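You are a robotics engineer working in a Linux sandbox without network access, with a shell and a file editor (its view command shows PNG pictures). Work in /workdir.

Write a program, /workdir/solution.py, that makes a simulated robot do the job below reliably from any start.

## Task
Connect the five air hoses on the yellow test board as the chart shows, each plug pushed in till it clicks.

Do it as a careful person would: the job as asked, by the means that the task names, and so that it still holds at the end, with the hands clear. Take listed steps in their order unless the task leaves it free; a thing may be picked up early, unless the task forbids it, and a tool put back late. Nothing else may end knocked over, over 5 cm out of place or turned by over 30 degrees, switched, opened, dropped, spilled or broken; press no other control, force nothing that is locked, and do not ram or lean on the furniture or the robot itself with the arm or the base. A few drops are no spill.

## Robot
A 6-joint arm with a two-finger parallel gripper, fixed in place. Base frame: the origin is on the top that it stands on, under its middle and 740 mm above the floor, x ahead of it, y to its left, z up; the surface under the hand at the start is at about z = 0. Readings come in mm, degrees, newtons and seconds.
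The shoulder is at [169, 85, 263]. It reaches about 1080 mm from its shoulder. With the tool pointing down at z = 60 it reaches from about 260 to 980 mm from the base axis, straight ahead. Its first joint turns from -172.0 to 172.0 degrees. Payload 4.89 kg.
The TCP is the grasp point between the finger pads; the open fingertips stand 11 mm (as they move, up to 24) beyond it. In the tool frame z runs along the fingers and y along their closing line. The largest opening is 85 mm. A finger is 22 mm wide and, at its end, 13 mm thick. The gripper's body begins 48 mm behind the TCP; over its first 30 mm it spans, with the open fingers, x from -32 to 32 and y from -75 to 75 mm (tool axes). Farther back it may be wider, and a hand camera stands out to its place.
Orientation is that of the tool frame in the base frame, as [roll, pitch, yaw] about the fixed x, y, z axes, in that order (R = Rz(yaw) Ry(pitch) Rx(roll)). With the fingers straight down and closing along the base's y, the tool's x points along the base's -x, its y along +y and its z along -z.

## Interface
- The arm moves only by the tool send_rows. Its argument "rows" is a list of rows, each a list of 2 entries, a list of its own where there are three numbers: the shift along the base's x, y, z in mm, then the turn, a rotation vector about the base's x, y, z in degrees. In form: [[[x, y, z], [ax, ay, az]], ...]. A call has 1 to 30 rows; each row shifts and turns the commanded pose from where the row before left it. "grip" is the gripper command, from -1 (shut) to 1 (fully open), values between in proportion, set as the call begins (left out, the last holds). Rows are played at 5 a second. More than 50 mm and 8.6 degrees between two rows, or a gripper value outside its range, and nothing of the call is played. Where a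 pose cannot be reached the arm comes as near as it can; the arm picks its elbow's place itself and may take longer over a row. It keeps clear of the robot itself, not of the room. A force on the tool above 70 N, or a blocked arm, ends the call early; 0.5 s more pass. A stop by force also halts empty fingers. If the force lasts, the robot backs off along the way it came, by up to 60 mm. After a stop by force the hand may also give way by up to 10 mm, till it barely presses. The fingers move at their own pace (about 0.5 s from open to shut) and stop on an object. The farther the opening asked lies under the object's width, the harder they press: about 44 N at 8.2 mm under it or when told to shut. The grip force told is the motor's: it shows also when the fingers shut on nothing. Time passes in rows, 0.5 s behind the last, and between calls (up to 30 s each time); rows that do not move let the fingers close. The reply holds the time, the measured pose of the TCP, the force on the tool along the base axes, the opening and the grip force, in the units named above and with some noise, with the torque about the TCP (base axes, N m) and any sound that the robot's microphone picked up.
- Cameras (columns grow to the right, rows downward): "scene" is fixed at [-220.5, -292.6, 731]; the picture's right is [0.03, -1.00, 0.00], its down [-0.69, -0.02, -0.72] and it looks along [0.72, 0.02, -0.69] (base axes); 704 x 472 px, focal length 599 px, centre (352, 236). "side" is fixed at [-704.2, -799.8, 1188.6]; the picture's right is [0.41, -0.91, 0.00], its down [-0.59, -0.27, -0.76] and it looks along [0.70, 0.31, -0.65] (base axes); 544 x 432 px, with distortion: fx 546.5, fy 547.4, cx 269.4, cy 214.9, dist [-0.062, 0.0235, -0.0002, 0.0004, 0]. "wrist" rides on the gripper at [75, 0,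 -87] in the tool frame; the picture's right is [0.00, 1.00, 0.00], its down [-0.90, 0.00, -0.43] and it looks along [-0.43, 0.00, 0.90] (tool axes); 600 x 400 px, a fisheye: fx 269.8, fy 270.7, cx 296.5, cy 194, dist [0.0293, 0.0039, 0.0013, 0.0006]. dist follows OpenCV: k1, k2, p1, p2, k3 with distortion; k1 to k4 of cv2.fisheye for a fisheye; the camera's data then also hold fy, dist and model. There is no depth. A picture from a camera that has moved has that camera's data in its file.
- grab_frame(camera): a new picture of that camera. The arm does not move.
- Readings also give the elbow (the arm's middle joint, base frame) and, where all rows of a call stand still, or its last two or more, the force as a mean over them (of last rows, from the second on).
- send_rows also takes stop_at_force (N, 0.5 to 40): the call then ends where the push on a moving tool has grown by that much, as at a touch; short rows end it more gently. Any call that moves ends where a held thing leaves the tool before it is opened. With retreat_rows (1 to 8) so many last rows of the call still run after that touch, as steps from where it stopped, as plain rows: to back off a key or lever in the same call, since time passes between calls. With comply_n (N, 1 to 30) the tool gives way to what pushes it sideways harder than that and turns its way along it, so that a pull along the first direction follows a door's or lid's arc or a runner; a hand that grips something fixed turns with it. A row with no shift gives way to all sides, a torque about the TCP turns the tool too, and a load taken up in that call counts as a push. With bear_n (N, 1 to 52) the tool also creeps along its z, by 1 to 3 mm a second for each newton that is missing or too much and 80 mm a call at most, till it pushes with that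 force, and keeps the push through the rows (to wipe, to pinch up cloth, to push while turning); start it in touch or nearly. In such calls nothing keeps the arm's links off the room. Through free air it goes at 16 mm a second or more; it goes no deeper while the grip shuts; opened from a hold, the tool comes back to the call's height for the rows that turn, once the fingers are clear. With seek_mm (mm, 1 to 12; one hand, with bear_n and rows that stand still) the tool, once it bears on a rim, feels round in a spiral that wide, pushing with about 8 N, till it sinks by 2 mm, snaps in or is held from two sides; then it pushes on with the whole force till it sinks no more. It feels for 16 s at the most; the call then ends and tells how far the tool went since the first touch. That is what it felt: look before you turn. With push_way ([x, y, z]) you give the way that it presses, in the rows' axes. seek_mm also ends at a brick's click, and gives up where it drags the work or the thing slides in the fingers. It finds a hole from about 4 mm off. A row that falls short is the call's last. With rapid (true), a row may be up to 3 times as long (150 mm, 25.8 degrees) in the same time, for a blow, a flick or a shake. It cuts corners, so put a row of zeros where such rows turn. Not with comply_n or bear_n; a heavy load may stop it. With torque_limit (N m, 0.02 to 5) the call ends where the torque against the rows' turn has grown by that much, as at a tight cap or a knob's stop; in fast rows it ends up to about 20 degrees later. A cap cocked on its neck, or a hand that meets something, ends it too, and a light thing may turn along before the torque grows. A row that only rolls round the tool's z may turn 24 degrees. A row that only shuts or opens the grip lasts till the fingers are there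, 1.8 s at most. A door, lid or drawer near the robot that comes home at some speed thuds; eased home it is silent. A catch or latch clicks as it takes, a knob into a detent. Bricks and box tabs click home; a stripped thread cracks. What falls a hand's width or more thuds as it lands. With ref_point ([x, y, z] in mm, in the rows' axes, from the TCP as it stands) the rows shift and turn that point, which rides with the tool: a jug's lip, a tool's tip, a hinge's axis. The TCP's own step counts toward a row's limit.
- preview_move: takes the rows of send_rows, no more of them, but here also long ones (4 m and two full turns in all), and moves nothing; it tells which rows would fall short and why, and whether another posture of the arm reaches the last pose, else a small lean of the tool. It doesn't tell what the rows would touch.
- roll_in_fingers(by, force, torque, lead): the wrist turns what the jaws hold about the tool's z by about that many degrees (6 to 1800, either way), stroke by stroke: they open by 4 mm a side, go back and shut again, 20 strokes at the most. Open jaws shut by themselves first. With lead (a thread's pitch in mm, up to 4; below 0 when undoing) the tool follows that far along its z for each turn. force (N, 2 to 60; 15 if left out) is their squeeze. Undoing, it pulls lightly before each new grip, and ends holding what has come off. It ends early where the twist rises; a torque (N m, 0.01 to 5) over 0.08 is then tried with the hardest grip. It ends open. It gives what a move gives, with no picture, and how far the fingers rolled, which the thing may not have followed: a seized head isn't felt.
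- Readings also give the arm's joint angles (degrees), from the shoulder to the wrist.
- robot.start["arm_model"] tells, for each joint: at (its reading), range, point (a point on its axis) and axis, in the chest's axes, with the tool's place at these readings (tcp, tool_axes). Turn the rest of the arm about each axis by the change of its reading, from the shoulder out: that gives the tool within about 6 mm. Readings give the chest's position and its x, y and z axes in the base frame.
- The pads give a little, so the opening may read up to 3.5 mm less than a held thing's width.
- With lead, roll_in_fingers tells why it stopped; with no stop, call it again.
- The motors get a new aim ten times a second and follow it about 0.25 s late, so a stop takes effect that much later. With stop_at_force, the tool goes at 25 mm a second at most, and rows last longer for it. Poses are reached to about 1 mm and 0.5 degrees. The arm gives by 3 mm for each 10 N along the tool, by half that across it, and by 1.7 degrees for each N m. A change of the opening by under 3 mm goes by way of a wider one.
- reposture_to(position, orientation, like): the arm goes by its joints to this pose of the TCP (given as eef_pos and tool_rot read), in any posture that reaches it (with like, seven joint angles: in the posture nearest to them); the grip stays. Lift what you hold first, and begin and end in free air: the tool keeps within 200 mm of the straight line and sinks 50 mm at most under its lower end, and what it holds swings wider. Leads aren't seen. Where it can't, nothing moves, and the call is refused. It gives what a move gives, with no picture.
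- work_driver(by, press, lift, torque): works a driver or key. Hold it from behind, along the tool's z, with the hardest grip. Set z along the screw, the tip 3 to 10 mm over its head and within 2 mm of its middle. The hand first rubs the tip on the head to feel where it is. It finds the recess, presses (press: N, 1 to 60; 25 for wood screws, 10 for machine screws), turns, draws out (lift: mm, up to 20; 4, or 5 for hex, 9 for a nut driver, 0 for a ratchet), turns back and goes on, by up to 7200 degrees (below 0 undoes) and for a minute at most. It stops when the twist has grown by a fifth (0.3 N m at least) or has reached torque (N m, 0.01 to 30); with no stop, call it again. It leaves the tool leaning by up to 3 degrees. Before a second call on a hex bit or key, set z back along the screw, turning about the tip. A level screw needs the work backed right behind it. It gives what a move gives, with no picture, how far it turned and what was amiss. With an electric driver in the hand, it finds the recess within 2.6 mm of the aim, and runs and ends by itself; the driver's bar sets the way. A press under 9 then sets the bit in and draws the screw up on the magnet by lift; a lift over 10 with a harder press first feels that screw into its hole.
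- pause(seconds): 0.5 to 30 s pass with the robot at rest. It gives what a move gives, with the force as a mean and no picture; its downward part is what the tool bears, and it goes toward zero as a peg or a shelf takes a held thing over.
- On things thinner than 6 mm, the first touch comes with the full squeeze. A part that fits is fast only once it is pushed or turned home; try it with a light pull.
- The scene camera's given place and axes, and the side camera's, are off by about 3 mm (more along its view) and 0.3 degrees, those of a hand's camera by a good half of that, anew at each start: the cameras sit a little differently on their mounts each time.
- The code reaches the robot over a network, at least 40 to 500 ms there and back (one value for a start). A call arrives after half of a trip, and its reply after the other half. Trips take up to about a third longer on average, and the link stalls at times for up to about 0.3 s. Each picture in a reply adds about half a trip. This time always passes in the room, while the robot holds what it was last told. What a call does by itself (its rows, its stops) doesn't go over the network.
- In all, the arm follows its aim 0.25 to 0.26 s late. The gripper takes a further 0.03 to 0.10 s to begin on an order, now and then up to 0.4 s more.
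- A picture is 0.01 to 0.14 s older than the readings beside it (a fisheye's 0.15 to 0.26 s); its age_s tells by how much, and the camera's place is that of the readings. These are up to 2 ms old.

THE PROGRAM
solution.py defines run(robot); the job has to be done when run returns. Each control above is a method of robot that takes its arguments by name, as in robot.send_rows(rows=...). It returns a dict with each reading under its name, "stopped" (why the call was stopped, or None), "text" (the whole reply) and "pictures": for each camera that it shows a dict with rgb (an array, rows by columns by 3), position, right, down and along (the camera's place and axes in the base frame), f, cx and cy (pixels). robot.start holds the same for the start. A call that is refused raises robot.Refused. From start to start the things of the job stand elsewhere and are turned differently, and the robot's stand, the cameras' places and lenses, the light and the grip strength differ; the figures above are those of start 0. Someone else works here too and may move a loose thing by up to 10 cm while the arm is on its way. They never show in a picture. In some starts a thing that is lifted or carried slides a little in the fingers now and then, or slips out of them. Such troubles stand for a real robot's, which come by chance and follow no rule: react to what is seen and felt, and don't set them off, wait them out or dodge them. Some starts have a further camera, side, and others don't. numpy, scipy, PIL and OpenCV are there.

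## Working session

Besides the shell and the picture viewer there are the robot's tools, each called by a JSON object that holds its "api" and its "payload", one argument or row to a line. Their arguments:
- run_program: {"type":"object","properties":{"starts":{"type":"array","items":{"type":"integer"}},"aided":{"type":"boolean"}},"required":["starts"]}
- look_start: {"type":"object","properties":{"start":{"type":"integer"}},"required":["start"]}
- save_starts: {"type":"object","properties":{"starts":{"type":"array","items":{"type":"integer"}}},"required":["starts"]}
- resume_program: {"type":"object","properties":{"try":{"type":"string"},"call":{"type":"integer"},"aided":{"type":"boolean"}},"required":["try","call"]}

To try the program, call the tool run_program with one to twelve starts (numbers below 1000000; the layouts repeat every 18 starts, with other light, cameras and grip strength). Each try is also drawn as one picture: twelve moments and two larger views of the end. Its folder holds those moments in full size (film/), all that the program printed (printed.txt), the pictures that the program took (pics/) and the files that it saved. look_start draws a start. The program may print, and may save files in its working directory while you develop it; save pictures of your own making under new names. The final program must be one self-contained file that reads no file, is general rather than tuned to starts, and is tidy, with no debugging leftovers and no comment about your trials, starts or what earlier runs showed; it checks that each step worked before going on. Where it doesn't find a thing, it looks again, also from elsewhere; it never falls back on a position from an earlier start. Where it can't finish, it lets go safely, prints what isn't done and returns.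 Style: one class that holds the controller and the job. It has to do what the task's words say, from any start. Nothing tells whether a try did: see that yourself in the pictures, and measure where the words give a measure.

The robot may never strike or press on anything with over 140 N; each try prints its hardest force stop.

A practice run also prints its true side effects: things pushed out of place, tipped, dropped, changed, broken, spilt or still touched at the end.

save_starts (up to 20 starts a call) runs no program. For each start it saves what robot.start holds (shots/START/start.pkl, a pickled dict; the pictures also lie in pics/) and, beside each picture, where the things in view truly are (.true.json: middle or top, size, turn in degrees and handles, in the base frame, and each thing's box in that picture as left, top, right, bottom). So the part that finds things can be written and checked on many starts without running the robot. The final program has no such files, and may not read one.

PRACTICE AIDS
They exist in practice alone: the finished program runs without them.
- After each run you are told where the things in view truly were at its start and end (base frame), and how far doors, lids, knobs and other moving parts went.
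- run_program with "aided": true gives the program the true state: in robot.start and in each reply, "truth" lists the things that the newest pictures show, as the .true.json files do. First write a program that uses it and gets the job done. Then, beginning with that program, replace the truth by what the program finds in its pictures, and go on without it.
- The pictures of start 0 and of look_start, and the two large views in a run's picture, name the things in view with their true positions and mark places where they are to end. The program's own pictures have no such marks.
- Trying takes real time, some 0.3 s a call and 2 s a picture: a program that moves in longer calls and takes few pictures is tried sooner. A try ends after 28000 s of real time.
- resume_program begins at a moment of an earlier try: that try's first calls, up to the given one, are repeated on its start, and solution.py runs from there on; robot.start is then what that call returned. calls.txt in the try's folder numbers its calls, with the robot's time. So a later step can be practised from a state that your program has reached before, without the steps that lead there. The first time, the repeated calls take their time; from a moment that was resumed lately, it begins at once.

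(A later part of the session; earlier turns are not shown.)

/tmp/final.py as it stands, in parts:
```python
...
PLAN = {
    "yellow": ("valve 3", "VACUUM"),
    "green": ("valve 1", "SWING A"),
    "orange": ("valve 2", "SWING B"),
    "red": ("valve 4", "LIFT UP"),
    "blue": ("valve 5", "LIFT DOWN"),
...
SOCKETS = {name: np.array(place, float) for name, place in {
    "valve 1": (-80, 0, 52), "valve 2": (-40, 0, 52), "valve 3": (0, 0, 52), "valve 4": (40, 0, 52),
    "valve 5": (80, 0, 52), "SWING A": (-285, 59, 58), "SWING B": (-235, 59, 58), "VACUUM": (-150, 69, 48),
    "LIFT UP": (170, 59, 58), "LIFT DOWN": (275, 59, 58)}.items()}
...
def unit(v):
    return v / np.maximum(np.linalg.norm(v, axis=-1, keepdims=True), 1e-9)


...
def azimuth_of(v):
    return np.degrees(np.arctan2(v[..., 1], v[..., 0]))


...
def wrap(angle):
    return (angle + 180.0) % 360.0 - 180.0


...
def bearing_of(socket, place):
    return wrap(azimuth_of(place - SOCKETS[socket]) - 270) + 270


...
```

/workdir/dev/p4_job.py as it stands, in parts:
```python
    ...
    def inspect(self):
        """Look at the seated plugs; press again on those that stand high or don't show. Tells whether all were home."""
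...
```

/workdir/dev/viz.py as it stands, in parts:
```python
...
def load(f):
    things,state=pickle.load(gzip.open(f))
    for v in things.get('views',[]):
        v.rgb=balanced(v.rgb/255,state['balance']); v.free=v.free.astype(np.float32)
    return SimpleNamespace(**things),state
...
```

View /workdir/runs/032_start122/film.png

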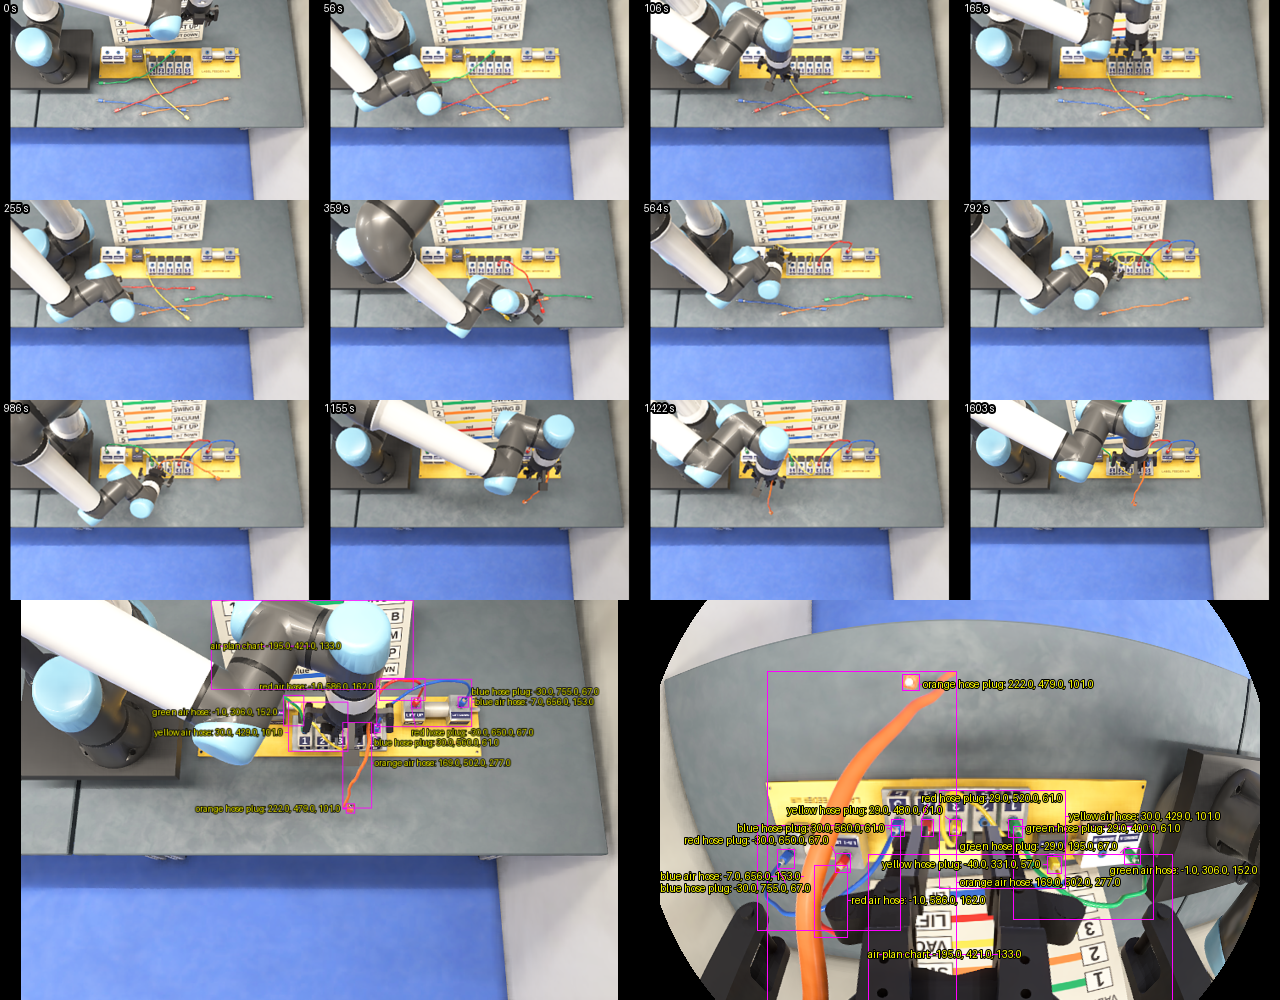

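View /workdir/runs/032_start119/film.png

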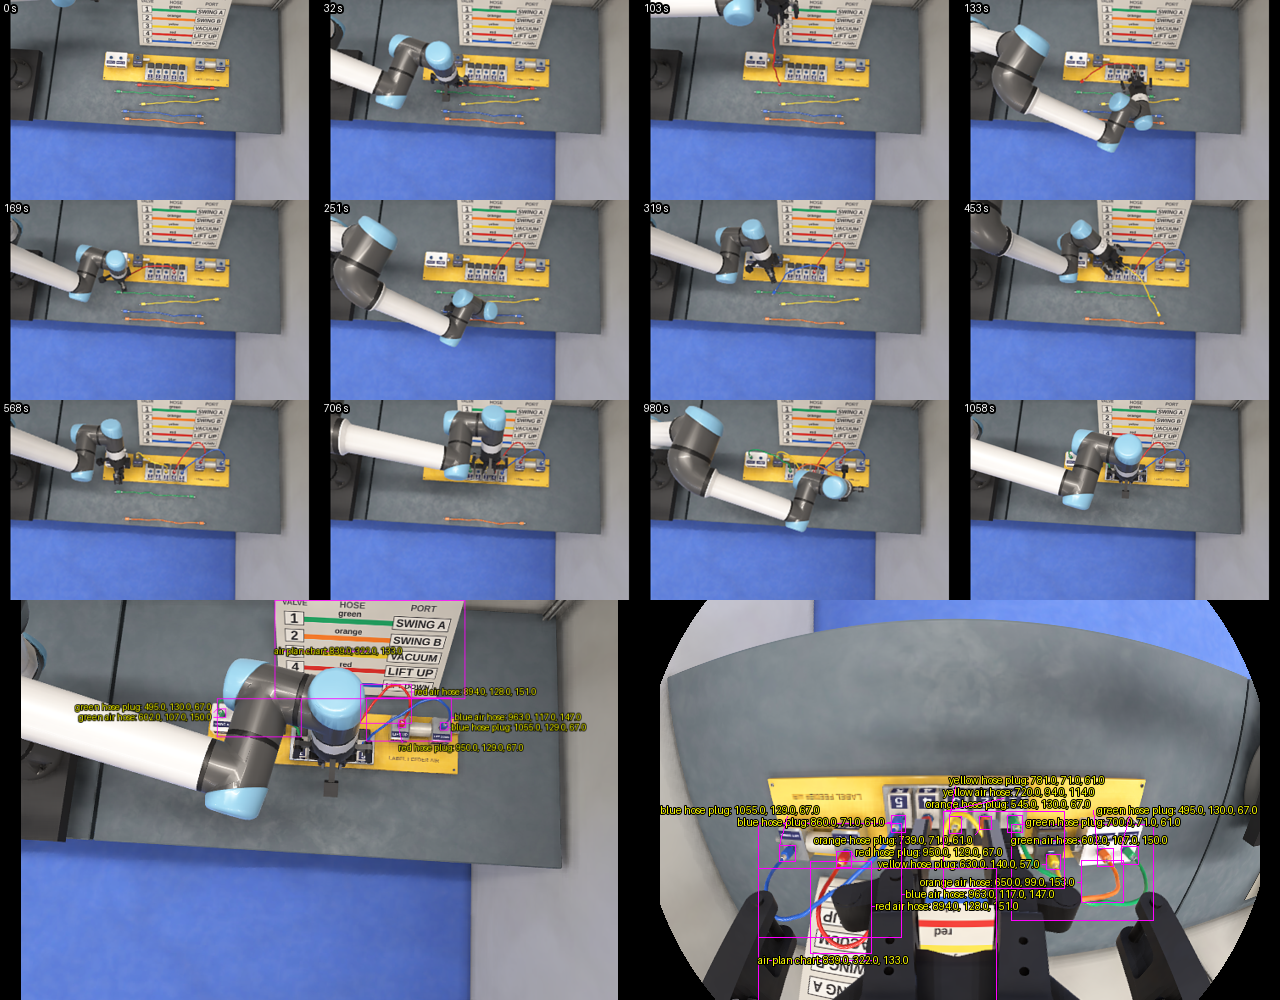

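```bash
cd /workdir/runs/032_start122; ls . pics | head -30; ls pics | wc -l; wc -l calls.txt; sed -n 1,5p calls.txt; awk 'NR>250 && NR<420' calls.txt | cut -c1-150
```

```text
.:
calls.txt
film
film.png
pics
printed.txt
solution.py

pics:
000_scene.json
000_scene.png
000_side.json
000_side.png
000_wrist.json
000_wrist.png
003_wrist.json
003_wrist.png
006_wrist.json
006_wrist.png
008_wrist.json
008_wrist.png
011_wrist.json
011_wrist.png
013_wrist.json
013_wrist.png
016_wrist.json
016_wrist.png
019_wrist.json
019_wrist.png
021_wrist.json
520
745 calls.txt
1 1.5 s send_rows
2 3.8 s send_rows
3 4.0 s grab_frame
4 11.1 s send_rows
5 11.3 s grab_frame
251 695.8 s grab_frame
252 699.1 s send_rows
253 704.7 s send_rows
254 706.2 s send_rows
255 708.4 s send_rows
256 710.9 s send_rows
257 718.4 s send_rows
258 720.6 s send_rows
259 722.2 s send_rows
260 724.1 s send_rows
261 727.2 s send_rows
262 727.4 s grab_frame
263 729.9 s send_rows
264 730.2 s grab_frame
265 732.2 s send_rows
266 732.4 s grab_frame
267 734.8 s send_rows
268 735.0 s grab_frame
269 748.9 s send_rows
270 750.3 s send_rows
271 750.6 s grab_frame
272 753.5 s send_rows
273 753.7 s grab_frame
274 757.5 s send_rows
275 757.7 s grab_frame
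276 760.2 s send_rows
277 762.6 s send_rows
278 764.3 s send_rows
279 773.9 s send_rows
280 780.7 s send_rows
281 787.5 s send_rows
282 791.8 s send_rows
283 792.1 s grab_frame
284 795.3 s send_rows
285 799.8 s send_rows
286 801.3 s send_rows
287 803.5 s send_rows
288 805.7 s send_rows
289 809.7 s send_rows
290 811.4 s send_rows
291 813.0 s send_rows
292 815.0 s send_rows
293 819.4 s send_rows
294 819.6 s grab_frame
295 829.1 s send_rows
296 833.4 s send_rows
297 833.6 s grab_frame
298 836.4 s send_rows
299 836.6 s grab_frame
300 844.2 s send_rows
301 847.3 s send_rows
302 847.6 s grab_frame
303 850.0 s send_rows
304 852.5 s send_rows
305 854.3 s send_rows
306 856.3 s send_rows
307 863.1 s send_rows
308 867.6 s send_rows
309 867.9 s grab_frame
310 871.1 s send_rows
311 877.4 s send_rows
312 878.9 s send_rows
313 880.9 s send_rows
314 883.1 s send_rows
315 888.1 s send_rows
316 889.9 s send_rows
317 891.5 s send_rows
318 893.5 s send_rows
319 896.7 s send_rows
320 897.0 s grab_frame
321 899.3 s send_rows
322 899.5 s grab_frame
323 901.5 s send_rows
324 901.7 s grab_frame
325 904.2 s send_rows
326 904.4 s grab_frame
327 912.1 s send_rows
328 912.4 s grab_frame
329 915.2 s send_rows
330 915.4 s grab_frame
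331 919.0 s send_rows
332 919.3 s grab_frame
333 921.8 s send_rows
334 924.3 s send_rows
335 926.0 s send_rows
336 935.2 s send_rows
337 942.0 s send_rows
338 948.5 s send_rows
339 948.8 s grab_frame
340 952.1 s send_rows
341 956.8 s send_rows
342 958.4 s send_rows
343 960.5 s send_rows
344 963.0 s send_rows
345 969.4 s send_rows
346 973.3 s send_rows
347 977.3 s send_rows
348 979.2 s send_rows
349 981.1 s send_rows
350 982.7 s send_rows
351 982.9 s grab_frame
352 986.2 s send_rows
353 989.4 s send_rows
354 991.0 s send_rows
355 993.3 s send_rows
356 995.6 s send_rows
357 1013.3 s send_rows
358 1017.2 s send_rows
359 1021.2 s send_rows
360 1023.0 s send_rows
361 1024.9 s send_rows
362 1026.6 s send_rows
363 1026.8 s grab_frame
364 1030.0 s send_rows
365 1032.8 s send_rows
366 1034.4 s send_rows
367 1036.5 s send_rows
368 1038.6 s send_rows
369 1046.6 s send_rows
370 1050.6 s send_rows
371 1054.5 s send_rows
372 1057.7 s send_rows
373 1059.7 s send_rows
374 1061.6 s send_rows
375 1061.9 s grab_frame
376 1065.1 s send_rows
377 1071.8 s send_rows
378 1074.4 s send_rows
379 1076.0 s send_rows
380 1078.7 s send_rows
381 1085.5 s send_rows
382 1088.4 s send_rows
383 1090.0 s send_rows
384 1091.1 s send_rows
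385 1092.8 s send_rows
386 1094.7 s send_rows
387 1097.8 s send_rows
388 1098.0 s grab_frame
389 1100.4 s send_rows
390 1100.6 s grab_frame
391 1102.6 s send_rows
392 1102.8 s grab_frame
393 1105.3 s send_rows
394 1105.5 s grab_frame
395 1108.4 s send_rows
396 1108.6 s grab_frame
397 1111.3 s send_rows
398 1111.5 s grab_frame
399 1114.7 s send_rows
400 1114.9 s grab_frame
401 1117.5 s send_rows
402 1117.8 s grab_frame
403 1119.6 s send_rows
404 1121.0 s send_rows
405 1122.8 s send_rows
406 1123.0 s grab_frame
407 1125.1 s send_rows
408 1125.4 s grab_frame
409 1127.5 s send_rows
410 1127.8 s grab_frame
411 1130.4 s send_rows
412 1130.7 s grab_frame
413 1133.5 s send_rows
414 1133.7 s grab_frame
415 1136.6 s send_rows
416 1136.8 s grab_frame
417 1139.2 s send_rows
418 1139.4 s grab_frame
419 1141.9 s send_rows
```

```bash
cd /workdir/dev; cat mont.py; ls /workdir/runs/032_start122/pics | grep png | awk -F_ '$1>195 && $1<400' | tr '\n' ' '; cat > pm.py <<'E'
import sys,glob
from PIL import Image,ImageDraw
d=sys.argv[1]; ns=sys.argv[2:]
fs=[f for n in ns for f in sorted(glob.glob(f'/workdir/runs/{d}/pics/{int(n):03d}_*.png'))]
c=3 if len(fs)>4 else 2
W,H=600,400
M=Image.new('RGB',(W*c,H*((len(fs)+c-1)//c)))
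for i,f in enumerate(fs):
    im=Image.open(f).convert('RGB').resize((W,H)); ImageDraw.Draw(im).text((5,5),f.split('/')[-1],fill=(255,255,0)); M.paste(im,(i%c*W,i//c*H))
M.save('/tmp/a.png')
E
python3 pm.py 032_start122 326 328 332 339 351 363 375 388 390
```

```text
import sys,cv2,numpy as np
# usage: mont.py cols scale crop(x0,y0,x1,y1|-) files...
cols=int(sys.argv[1]); sc=float(sys.argv[2]); crop=sys.argv[3]; ims=[]
for f in sys.argv[4:]:
    im=cv2.imread(f)
    if crop!='-':
        x0,y0,x1,y1=map(int,crop.split(',')); im=im[y0:y1,x0:x1]
    im=cv2.resize(im,None,fx=sc,fy=sc,interpolation=cv2.INTER_CUBIC if sc>1 else cv2.INTER_AREA)
    cv2.putText(im,f.split('/')[-1][:-4],(3,14),0,0.5,(255,255,255),3); cv2.putText(im,f.split('/')[-1][:-4],(3,14),0,0.5,(0,0,0),1); ims.append(im)
h=max(i.shape[0] for i in ims); w=max(i.shape[1] for i in ims)
ims=[cv2.copyMakeBorder(i,0,h-i.shape[0],0,w-i.shape[1],0) for i in ims]
while len(ims)%cols: ims.append(np.zeros_like(ims[0]))
cv2.imwrite('/tmp/a.png',np.vstack([np.hstack(ims[i:i+cols]) for i in range(0,len(ims),cols)]))
205_wrist.png 219_wrist.png 221_wrist.png 223_wrist.png 225_wrist.png 233_wrist.png 245_wrist.png 247_wrist.png 249_wrist.png 251_wrist.png 254_wrist.png 256_wrist.png 258_wrist.png 267_wrist.png 278_wrist.png 281_wrist.png 283_wrist.png 285_wrist.png 291_wrist.png 303_wrist.png 305_wrist.png 307_wrist.png 309_wrist.png 313_wrist.png 315_wrist.png 317_wrist.png 326_wrist.png 337_wrist.png 340_wrist.png 343_wrist.png 346_wrist.png 353_wrist.png 365_wrist.png 367_wrist.png 369_wrist.png 371_wrist.png 373_wrist.png 375_wrist.png 377_wrist.png 385_wrist.png 397_wrist.png 
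```

View /tmp/a.png

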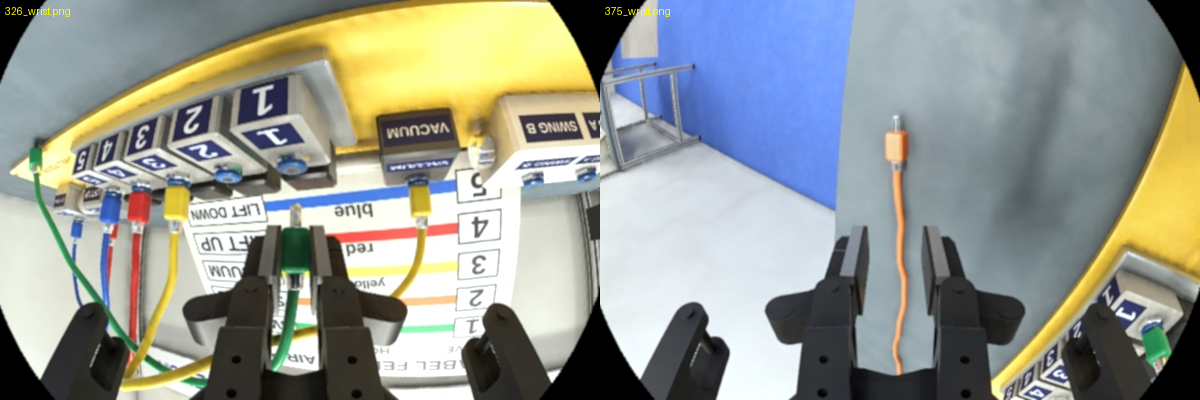

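```bash
cd /workdir/dev; ls /workdir/runs/032_start122/pics | grep png | awk -F_ '$1>380 && $1<470' | tr '\n' ' '; python3 pm.py 032_start122 365 371 385 397 $(ls /workdir/runs/032_start122/pics | grep png | awk -F_ '$1>397 && $1<470 {print $1}' | head -5)
```

```text
385_wrist.png 397_wrist.png 410_wrist.png 423_wrist.png 437_wrist.png 439_wrist.png 441_wrist.png 443_wrist.png 445_wrist.png 447_wrist.png 449_wrist.png 451_wrist.png 455_wrist.png 457_wrist.png 459_wrist.png 461_wrist.png 463_wrist.png 465_wrist.png 467_wrist.png 469_wrist.png 
```

View /tmp/a.png

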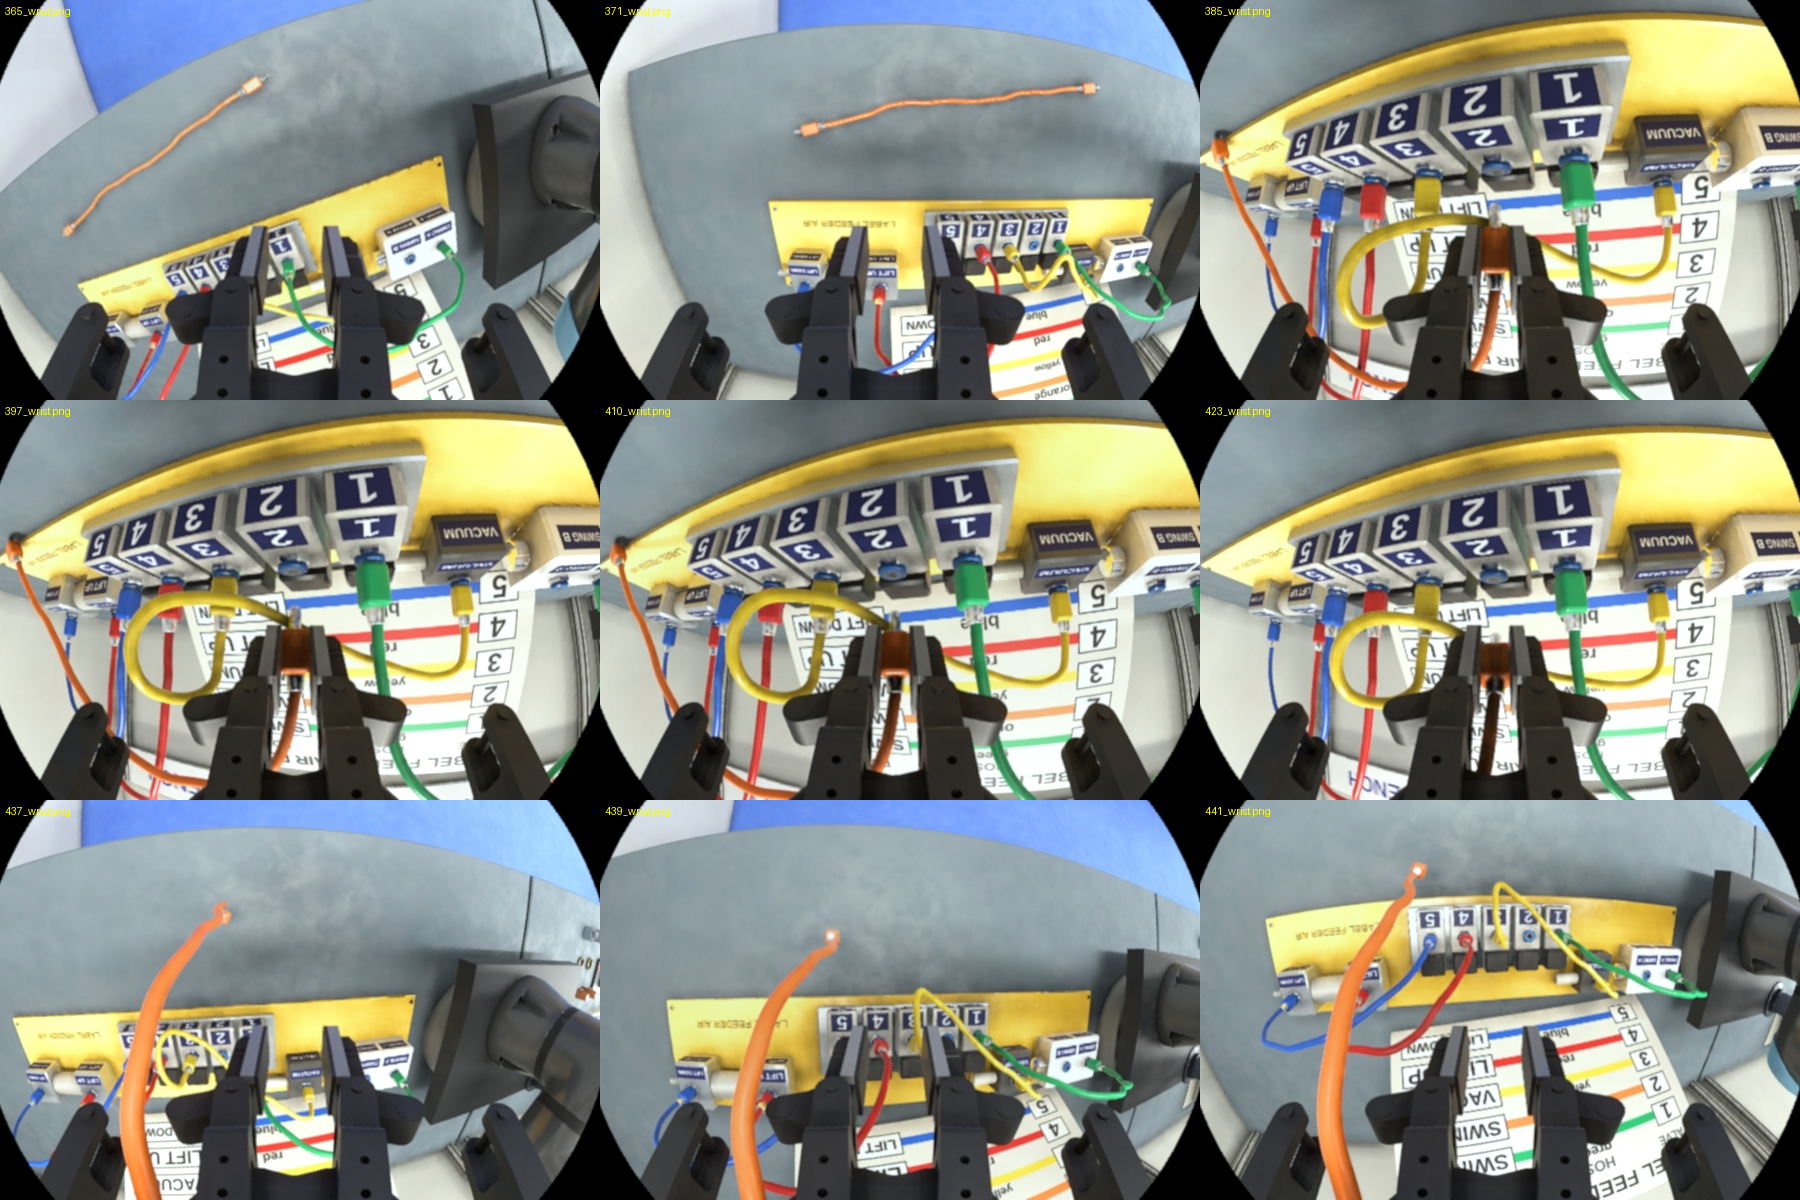

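```bash
cd /workdir/dev; sed -n 1,45p ../runs/029_start90/log.txt | cut -c1-220; cat viz.py | head -30; python3 - <<'E'
import pickle,gzip,glob
import sys; sys.path.insert(0,'/workdir')
t,s=pickle.load(gzip.open(glob.glob('/workdir/runs/029_start90/k*inspect.pkl')[0]))
for x in s['truth']: 
    if 'yellow' in x['name']: print(x)
E
```

```text
[5] board 0.68 [479.0, -130.0, 0.0] 0.0
[22] calibration 28 0.22 [480.6, -128.85, 0.15] 0.01 [-1.84, 1.77, 1.71, 0.16, -0.03, -0.11]
[36] grasps yellow[92, -180, 7]=35b yellow[-288, -191, 7]=2 green[-224, -32, 16]=3 green[143, -117, 7]=8 orange[-129, -228, 7]=11b orange[249, -204, 7]=2 red[-147, -166, 7]=38y red[213, -65, 7]=52y blue[177, -196, 7]=27o
[36] moves   y-288=8 o249a=38 y-288a=40 y92=41 r-147=44 o-129a=47 r>g
[36] CHOSE yellow  
[65]  plug [-286.7, -191.3, 6.6] [182.0, -1.0, 6.0] [0.15, 0.16, 0.12] 0.4 1.0 true off [-0.6, -0.3, 0.3, 1.1, -1.1]
[65] grasp 2.04 {}
[72] hold 14.0 43.6 [-5.08, 0.0, 21.34] 42.0
[72] landing 10.93 valve 3 215.0 -2.0
[72] steer 30.48 [165, 165, 165, 150, 135, 105, 90, 75, 60, 45, 30, 15, 20, 20, 20, 20, 35, 35, 35, 30] 18.3
[98]  plug [1.5, 0.0, 93.3] [30.0, 90.0, 0.0] [14.0] -0.67 0.67 true off [-1.0, -0.1, -0.2, -2.8, -1.6]
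[107] feel 1 True 1.22
[107] lean 2.0 1.0 44.0
[112] push True 2.75 [-0.13, 0.18] [0.0, -0.5, -0.1] []
[116] seek  it sank and bears again, or is h 11.69 [0.7, 0.72] ['snap']
[118] press True 11.6 [0.6, 0.2, 0.5] ['snap']
[128] landed [-23.41, -7.75, 18.0] 211.76 288.92
[139]  plug [-243.0, -150.4, 14.3] [212.0, 37.0, -1.0] [0.14, 0.15, 0.11] 0.64 1.0 true off [-0.8, -0.3, 0.7, -0.4, 1.4]
[139] grasp 3.15 {}
[146] hold 14.2 43.5 [-0.26, -0.0, 20.35] 42.2
[146] steer 26.12 [215, 239, 253, 257, 260, 264, 258, 262, 260] 6.9
[154]  plug [-149.4, 68.3, 88.4] [-100.0, 90.0, 0.0] [14.2] -1.39 0.84 true off [-0.9, -0.1, 0.4, 0.0, -0.0]
[164] feel 1 True 1.0
[164] lean 1.63 1.0 43.83
[168] push True 1.86 [-0.59, -0.26] [-0.5, -0.8, 0.5] []
[173] seek  it sank and bears again, or is h 11.46 [-0.95, -0.51] ['snap']
[175] press True 11.46 [0.1, 0.7, 1.6] ['snap']
[189] grasps green[-224, -32, 16]=3 green[143, -117, 7]=10 orange[249, -203, 7]=2 orange[-129, -228, 7]=12b red[-147, -165, 7]=6 red[213, -65, 7]=75y blue[177, -197, 7]=24o blue[-202, -198, 7]=2
[189] moves   r-147=11 g-224=30 o249a=42 b-202a=42 r-147a=43 o-129a=52 r>g
[189] CHOSE red  
[215]  plug [-147.2, -165.5, 7.8] [209.0, -0.0, 3.0] [0.13, 0.15, 0.1] 0.44 1.0 true off [-0.0, -0.6, -0.9, -1.2, -3.1]
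[215] grasp 6.16 {}
[222] hold 13.5 43.5 [-4.19, 0.0, 21.84] 49.1
[222] landing 17.34 valve 4 215.0 -10.0
[222] steer 32.65 [195, 195, 180, 165, 150, 120, 105, 90, 75, 60, 45, 30, 35, 35, 35, 35, 35, 35, 20, 5] 18.02
[248]  plug [38.9, -0.3, 92.6] [5.0, 90.0, 0.0] [13.5] 0.52 0.57 true off [0.2, 0.1, 0.5, 0.0, -0.0]
[257] feel 1 True 0.51
[257] lean 0.84 1.0 49.94
[262] push True 4.28 [-0.21, -0.03] [0.9, 0.0, -3.2] []
[266] seek  it sank and bears again, or is h 11.79 [0.79, -0.04] ['snap']
[268] press True 11.76 [-0.5, -0.2, 0.5] ['snap']
[280] landed [-20.48, -6.42, 18.0] 204.43 286.29
[290]  plug [-219.5, -117.6, 14.7] [211.0, 38.0, -6.0] [0.13, 0.14, 0.1] 0.4 1.0 true off [-0.4, -0.7, 0.6, -0.8, 3.6]
[290] grasp 3.64 {}
[297] hold 13.9 43.1 [-1.18, -0.0, 20.71] 41.9
import sys; sys.path.insert(0,'/workdir')
from solution import *
def crop(view,p,size=26,out=300,colour=None):
    """zoomed picture, colour map, with model outline"""
    scale=np.linalg.norm(p.centre-view.position)/view.focal[0]
    c=project(view,p.centre); r=size/scale
    g=np.stack(np.meshgrid(np.linspace(-r,r,out),np.linspace(-r,r,out)),-1)+c
    gf=g.astype(np.float32)
    im=np.clip(cv2.remap(view.rgb,gf,None,cv2.INTER_CUBIC)[...,::-1]*255,0,255).astype(np.uint8)
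    m=cv2.remap(colour_map(view,p.colour),gf,None,cv2.INTER_NEAREST)
    mm=cv2.cvtColor((m*200).astype(np.uint8),cv2.COLOR_GRAY2BGR)
    b,s,me=plug_gaps(view,pixel_rays(view,g.reshape(-1,2)),np.r_[p.centre,p.angles])
    for a,col in ((b,(255,0,255)),(s,(255,255,0))):
        cs=cv2.findContours((a.reshape(out,out)<0).astype(np.uint8),cv2.RETR_LIST,cv2.CHAIN_APPROX_NONE)[0]
        cv2.drawContours(im,cs,-1,col,1); cv2.drawContours(mm,cs,-1,col,1)
    return im,mm
def sheet(rows,f='/tmp/a.png'):
    w=max(sum(i.shape[1] for i in r) for r in rows)
    R=[np.hstack(r) for r in rows]
    cv2.imwrite(f,np.vstack([cv2.copyMakeBorder(r,0,0,0,w-r.shape[1],0) for r in R]))
import pickle,gzip,glob
def load(f):
    things,state=pickle.load(gzip.open(f))
    for v in things.get('views',[]):
        v.rgb=balanced(v.rgb/255,state['balance']); v.free=v.free.astype(np.float32)
    return SimpleNamespace(**things),state
def bgr(v): return np.clip(v.rgb[...,::-1]*255,0,255).astype(np.uint8)
def job(state,n):
    st=pickle.load(open(f'/workdir/shots/{n%18}/start.pkl','rb'))
    j=HoseJob(SimpleNamespace(start=st)); vars(j).update(state); return j
{'name': 'yellow air hose', 'centre': [399.0, -95.0, 154.0], 'corners': [[480.0, -129.0, 80.0], [480.0, -128.0, 88.0], [329.0, -61.0, 76.0], [329.0, -61.0, 76.0]], 'top_z': 206.0}
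{'name': 'yellow hose plug', 'centre': [480.0, -129.0, 61.0], 'size': [14.0, 14.0, 42.0], 'yaw': -151.0, 'tilt': 1, 'foot_top_z': [40.0, 83.0]}
{'name': 'yellow hose plug', 'centre': [330.0, -60.0, 57.0], 'size': [14.0, 14.0, 42.0], 'yaw': -102.0, 'tilt': 1, 'foot_top_z': [36.0, 78.0]}
```

```bash
cd /workdir/dev; cat > o60.py <<'E'
import pickle,gzip,glob,re,sys,ast
from viz import *
rows=[]
for d in sorted(glob.glob('/workdir/runs/0%s_*'%sys.argv[1])):
    ks=sorted(glob.glob(d+'/k*_hold.pkl')+glob.glob(d+'/k*_take.pkl'))
    ins=sorted(glob.glob(d+'/k*inspect.pkl'))
    if not ins: continue
    _,E=pickle.load(gzip.open(ins[0]))
    last={}; take=None
    for k in ks:
        t,s=pickle.load(gzip.open(k))
        if k.endswith('take.pkl'):
            take=t['plug']; continue
        c=t['hold'].colour; ends=[x for x in PLAN[c] if x in s['seated']]
        if len(ends)==1 and take is not None:
            first=ends[0]; second=[x for x in PLAN[c] if x!=first][0]
            phi0=bearing_of(first,take.centre); b0=wrap(take.angles[0]-phi0)+phi0
            phi1=bearing_of(first,SOCKETS[second]); b1=wrap(azimuth_of(t['pose'][1][:,0])-270)+270
            last[c]=(first,second,phi0,b0,phi1,b1,take.angles[2])
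    for c,(first,second,phi0,b0,phi1,b1,roll) in last.items():
        T=[x for x in E['truth'] if x['name']==c+' air hose']
        if not T: continue
        m=(np.array(T[0]['centre'])-E['origin'])@E['axes']-(SOCKETS[first]+SOCKETS[second])/2*(1,1,0)
        ax=unit(SOCKETS[PLAN[c][1]]-SOCKETS[PLAN[c][0]])
        rows.append((c,(b1-b0)-2*(phi1-phi0),first,phi0,b0,b1,roll,m@ax,np.cross(ax,m)[2],m[2],T[0]['top_z'],d[-12:]))
pickle.dump(rows,open('/tmp/tw.pkl','wb'))
for r in sorted(rows):
    if r[0]=='yellow': print(r[0],'tw %4.0f %s phi0 %3.0f b0 %3.0f b1 %3.0f roll %3.0f along %3.0f side %3.0f z %3.0f top %3.0f %s'%r[1:])
E
python3 o60.py "2[4-9]"
```

```text
yellow tw  155 valve 3 phi0 206 b0 206 b1 260 roll   1 along  -6 side   4 z 155 top 210 /025_start18
yellow tw  160 valve 3 phi0 211 b0 211 b1 260 roll   5 along   1 side   3 z 154 top 206 /025_start19
yellow tw  161 valve 3 phi0 212 b0 212 b1 260 roll  -1 along   2 side   3 z 154 top 206 /029_start90
yellow tw  162 valve 3 phi0 212 b0 211 b1 260 roll  -1 along   2 side   2 z 154 top 206 029_start108
yellow tw  162 valve 3 phi0 209 b0 206 b1 260 roll  -4 along   2 side   4 z 154 top 206 /028_start73
yellow tw  163 valve 3 phi0 213 b0 213 b1 260 roll  -1 along   1 side   4 z 154 top 206 /029_start91
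yellow tw  164 valve 3 phi0 215 b0 215 b1 259 roll  -0 along   1 side   1 z 154 top 206 /028_start72
yellow tw  168 valve 3 phi0 218 b0 216 b1 260 roll  -9 along   0 side   3 z 154 top 206 029_start109
yellow tw  171 valve 3 phi0 221 b0 230 b1 270 roll   8 along   3 side  -0 z 154 top 204 /028_start57
yellow tw  175 valve 3 phi0 225 b0 236 b1 270 roll   9 along   2 side   4 z 154 top 205 /026_start59
yellow tw  180 valve 3 phi0 230 b0 239 b1 270 roll   1 along   3 side   1 z 154 top 205 /029_start95
yellow tw  182 valve 3 phi0 215 b0 212 b1 275 roll  -6 along   0 side   4 z 155 top 208 029_start103
yellow tw  256 valve 3 phi0 310 b0 314 b1 260 roll -40 along   0 side -12 z 153 top 204 /025_start45
yellow tw  266 valve 3 phi0 309 b0 301 b1 260 roll  12 along  -9 side   4 z 154 top 206 /026_start66
yellow tw  268 valve 3 phi0 305 b0 292 b1 260 roll   6 along -30 side  29 z 118 top 136 /026_start65
yellow tw  269 valve 3 phi0 315 b0 310 b1 260 roll  12 along -11 side   7 z 153 top 203 029_start101
yellow tw  273 valve 3 phi0 320 b0 317 b1 260 roll   9 along -24 side  13 z 135 top 160 /028_start82
yellow tw  274 valve 3 phi0 318 b0 312 b1 260 roll   6 along -10 side   6 z 153 top 204 /028_start83
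yellow tw  275 valve 3 phi0 318 b0 312 b1 260 roll   5 along  -5 side   4 z 153 top 202 /025_start40
yellow tw  275 valve 3 phi0 310 b0 303 b1 270 roll  15 along -15 side   4 z 152 top 208 /025_start38
yellow tw  277 valve 3 phi0 310 b0 293 b1 260 roll  10 along -15 side   7 z 152 top 200 029_start106
yellow tw  277 valve 3 phi0 312 b0 305 b1 270 roll   9 along  -8 side   5 z 154 top 206 /026_start61
yellow tw  279 valve 3 phi0 318 b0 308 b1 260 roll  -9 along -21 side   6 z 145 top 178 /024_start22
yellow tw  281 valve 3 phi0 324 b0 321 b1 265 roll  -1 along  -8 side   6 z 153 top 204 /028_start76
yellow tw  282 valve 3 phi0 317 b0 311 b1 270 roll   8 along  -9 side   4 z 154 top 205 /026_start69
yellow tw  283 valve 3 phi0 318 b0 313 b1 270 roll  11 along  -5 side  -3 z 154 top 206 /024_start33
yellow tw  284 valve 3 phi0 314 b0 303 b1 270 roll  -1 along -18 side   5 z 151 top 202 /028_start86
yellow tw  284 valve 3 phi0 315 b0 306 b1 270 roll -11 along -14 side   6 z 152 top 200 /029_start92
yellow tw  285 valve 3 phi0 315 b0 309 b1 275 roll   9 along  -9 side   5 z 154 top 205 /024_start35
yellow tw  285 valve 3 phi0 319 b0 312 b1 270 roll  11 along -16 side   6 z 151 top 203 /024_start32
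yellow tw  287 valve 3 phi0 316 b0 305 b1 270 roll  -2 along  -8 side   5 z 154 top 205 /024_start26
yellow tw  288 valve 3 phi0 315 b0 302 b1 270 roll  -6 along -15 side   7 z 152 top 200 /026_start56
yellow tw  289 valve 3 phi0 317 b0 305 b1 270 roll   4 along  -9 side   4 z 154 top 205 /028_start87
yellow tw  289 valve 3 phi0 326 b0 323 b1 270 roll   5 along -14 side   7 z 152 top 200 /026_start67
yellow tw  290 valve 3 phi0 319 b0 307 b1 270 roll   1 along  -9 side   4 z 154 top 206 /025_start51
yellow tw  292 valve 3 phi0 310 b0 277 b1 260 roll -14 along -30 side  12 z 133 top 156 /028_start88
yellow tw  296 valve 3 phi0 333 b0 324 b1 265 roll  19 along -12 side   2 z 154 top 203 /026_start58
yellow tw  298 valve 3 phi0 319 b0 299 b1 270 roll -25 along -13 side   8 z 152 top 200 /028_start74
yellow tw  300 valve 3 phi0 348 b0 341 b1 255 roll  22 along  -8 side  -3 z 155 top 210 /029_start99
yellow tw  301 valve 3 phi0 349 b0 336 b1 250 roll  19 along -10 side  -2 z 154 top 210 029_start117
yellow tw  301 valve 3 phi0 320 b0 299 b1 270 roll -16 along -17 side   7 z 151 top 200 /026_start50
yellow tw  302 valve 3 phi0 322 b0 291 b1 260 roll -32 along -10 side   9 z 151 top 198 /024_start34
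yellow tw  304 valve 3 phi0 348 b0 338 b1 255 roll  21 along  22 side -27 z 134 top 167 /028_start63
yellow tw  305 valve 3 phi0 349 b0 337 b1 255 roll  18 along  -9 side  -2 z 154 top 210 /028_start81
yellow tw  305 valve 3 phi0 348 b0 336 b1 255 roll  21 along   7 side -17 z 148 top 191 /026_start63
yellow tw  305 valve 3 phi0 348 b0 336 b1 255 roll  21 along  18 side -25 z 138 top 172 /024_start27
yellow tw  305 valve 3 phi0 310 b0 263 b1 260 roll -11 along -11 side   1 z 153 top 204 /029_start94
yellow tw  308 valve 3 phi0 317 b0 275 b1 260 roll -22 along -31 side  11 z 133 top 155 /025_start28
yellow tw  314 valve 3 phi0 306 b0 263 b1 275 roll -31 along -38 side  11 z  98 top 117 /024_start20
yellow tw  346 valve 3 phi0 313 b0 238 b1 270 roll  17 along  23 side -11 z 129 top 157 /026_start60
```

```bash
cd /workdir/dev; python3 - <<'E'
import pickle,numpy as np
rows=pickle.load(open('/tmp/tw.pkl','rb'))
for c in ('green','orange','red','blue'):
    R=[r for r in rows if r[0]==c]
    for first in sorted({r[2] for r in R}):
        Q=sorted(r for r in R if r[2]==first)
        print(c,first,len(Q))
        print('   ',' '.join('%.0f@%.0f:%.0f/%.0f'%(r[1],r[3],r[9],r[8]) for r in Q))
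E
grep -h "landing" ../runs/029_*/log.txt ../runs/028_*/log.txt | awk '{print $4,$5,$6}' | sort | uniq -c | sort -k2,4 | head -60
```

```text
green valve 1 50
    281@346:153/-2 287@319:147/-5 292@348:128/-9 295@348:128/-15 295@348:147/-9 296@348:149/-13 297@348:146/-9 298@348:149/-4 300@348:144/-2 303@348:148/-8 305@348:153/-4 306@348:146/-6 308@348:152/-7 309@335:146/-4 309@348:154/-6 309@348:153/-5 311@348:152/-2 312@348:151/-8 313@335:152/-4 316@348:152/-9 316@329:150/-12 317@332:147/-12 320@334:151/-9 322@348:152/-8 323@335:151/-9 323@348:151/-12 323@333:148/-13 323@349:152/-8 324@348:148/-19 325@349:150/-18 325@348:150/-13 326@334:121/-24 326@333:147/-13 326@328:151/-7 329@349:152/-11 331@346:141/-23 338@344:142/-22 339@345:139/-22 344@345:124/-25 344@348:147/-17 348@335:151/-8 350@348:145/-20 350@335:150/-10 351@348:143/-20 352@349:142/-23 353@349:144/-21 356@348:138/-22 356@349:136/-24 357@349:136/-24 358@348:138/-24
orange SWING B 7
    -99@306:154/-2 -98@308:154/-1 -66@334:154/4 -65@334:154/-3 -64@334:154/3 -63@334:154/6 -63@334:154/2
orange valve 2 43
    239@313:153/2 248@307:154/-3 262@345:154/3 262@319:154/-1 275@322:154/-6 277@348:154/-4 279@348:153/-5 281@348:154/-2 281@348:154/0 281@348:154/-6 282@332:153/-2 283@348:154/-1 284@348:154/-8 284@348:154/-6 286@335:154/-5 286@349:154/-6 288@349:154/-8 288@348:155/-3 290@335:154/1 290@348:154/-1 291@349:154/-6 295@349:154/-6 296@349:149/-23 298@334:154/-1 298@348:154/-1 298@348:153/5 298@334:154/-3 299@348:154/-2 299@348:154/-2 299@335:154/-3 299@348:154/-2 299@333:153/-0 300@334:154/1 300@348:154/-3 300@348:153/6 301@348:154/-2 301@348:154/-3 302@348:153/4 302@348:154/-6 303@335:154/5 310@349:141/-26 311@346:154/-8 313@345:152/-13
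red valve 4 50
    -333@205:132/24 -330@191:147/26 -326@191:143/24 -321@195:158/14 -297@201:160/4 -296@199:160/5 -295@200:160/4 -295@205:160/-0 -293@201:160/4 -286@204:161/3 -285@202:161/3 -285@201:161/4 -284@220:162/2 -281@211:161/4 -279@228:162/-0 -278@227:162/1 -277@211:161/-2 -274@223:162/1 -273@218:161/-1 -272@228:162/0 -271@214:161/1 -270@220:161/-2 -269@219:161/1 -269@228:162/3 -197@302:161/1 -183@306:162/-1 -164@309:162/0 -162@308:162/1 -162@315:162/0 -161@324:162/3 -155@324:161/4 -152@329:161/4 -147@319:163/0 -145@316:162/0 -145@319:161/4 -138@313:162/-1 -138@321:162/-1 -138@313:162/-2 -137@310:162/-1 -135@313:161/-1 -135@316:162/-1 -131@317:162/-1 -128@325:162/-1 -127@318:162/-4 -126@323:162/-0 -107@307:162/-2 -101@348:161/-1 -88@349:160/8 -88@349:161/9 -76@349:161/6
blue LIFT DOWN 2
    235@315:151/-11 237@322:150/-12
blue valve 5 48
    -366@194:119/19 -346@191:114/19 -346@191:144/16 -341@203:143/20 -340@199:150/11 -333@192:154/6 -331@192:154/5 -329@207:141/16 -328@192:153/6 -320@191:155/4 -319@192:154/3 -319@207:147/12 -318@191:154/3 -316@203:137/18 -122@318:153/4 -107@331:153/6 -99@337:153/7 -88@340:154/4 -85@371:154/5 -84@371:154/6 -84@371:154/6 -84@371:154/6 -84@360:154/3 -83@371:154/5 -80@361:153/5 -77@371:154/4 -75@371:154/4 -74@371:154/4 -74@371:154/6 -74@371:154/4 -74@371:154/4 -74@369:153/6 -74@371:154/5 -74@371:154/5 -73@370:154/1 -73@370:153/7 -73@371:154/0 -72@371:154/5 -72@371:153/6 -71@371:154/5 -71@367:153/6 -71@371:153/6 -71@369:154/2 -69@371:154/5 -69@371:154/3 -68@371:153/4 -67@371:154/3 -67@371:154/4
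      1 LIFT DOWN 285.0
      2 LIFT DOWN 295.0
      1 SWING B 285.0
      4 SWING B 315.0
      1 valve 1 305.0
      6 valve 1 315.0
     17 valve 1 325.0
     21 valve 2 325.0
      7 valve 3 215.0
      2 valve 3 225.0
     11 valve 3 305.0
      3 valve 3 315.0
      1 valve 3 325.0
      3 valve 4 205.0
      7 valve 4 215.0
      1 valve 4 225.0
      4 valve 4 235.0
      5 valve 4 305.0
      4 valve 4 315.0
      2 valve 4 325.0
      7 valve 5 205.0
      3 valve 5 215.0
      2 valve 5 225.0
      5 valve 5 235.0
      1 valve 5 315.0
     13 valve 5 325.0
```

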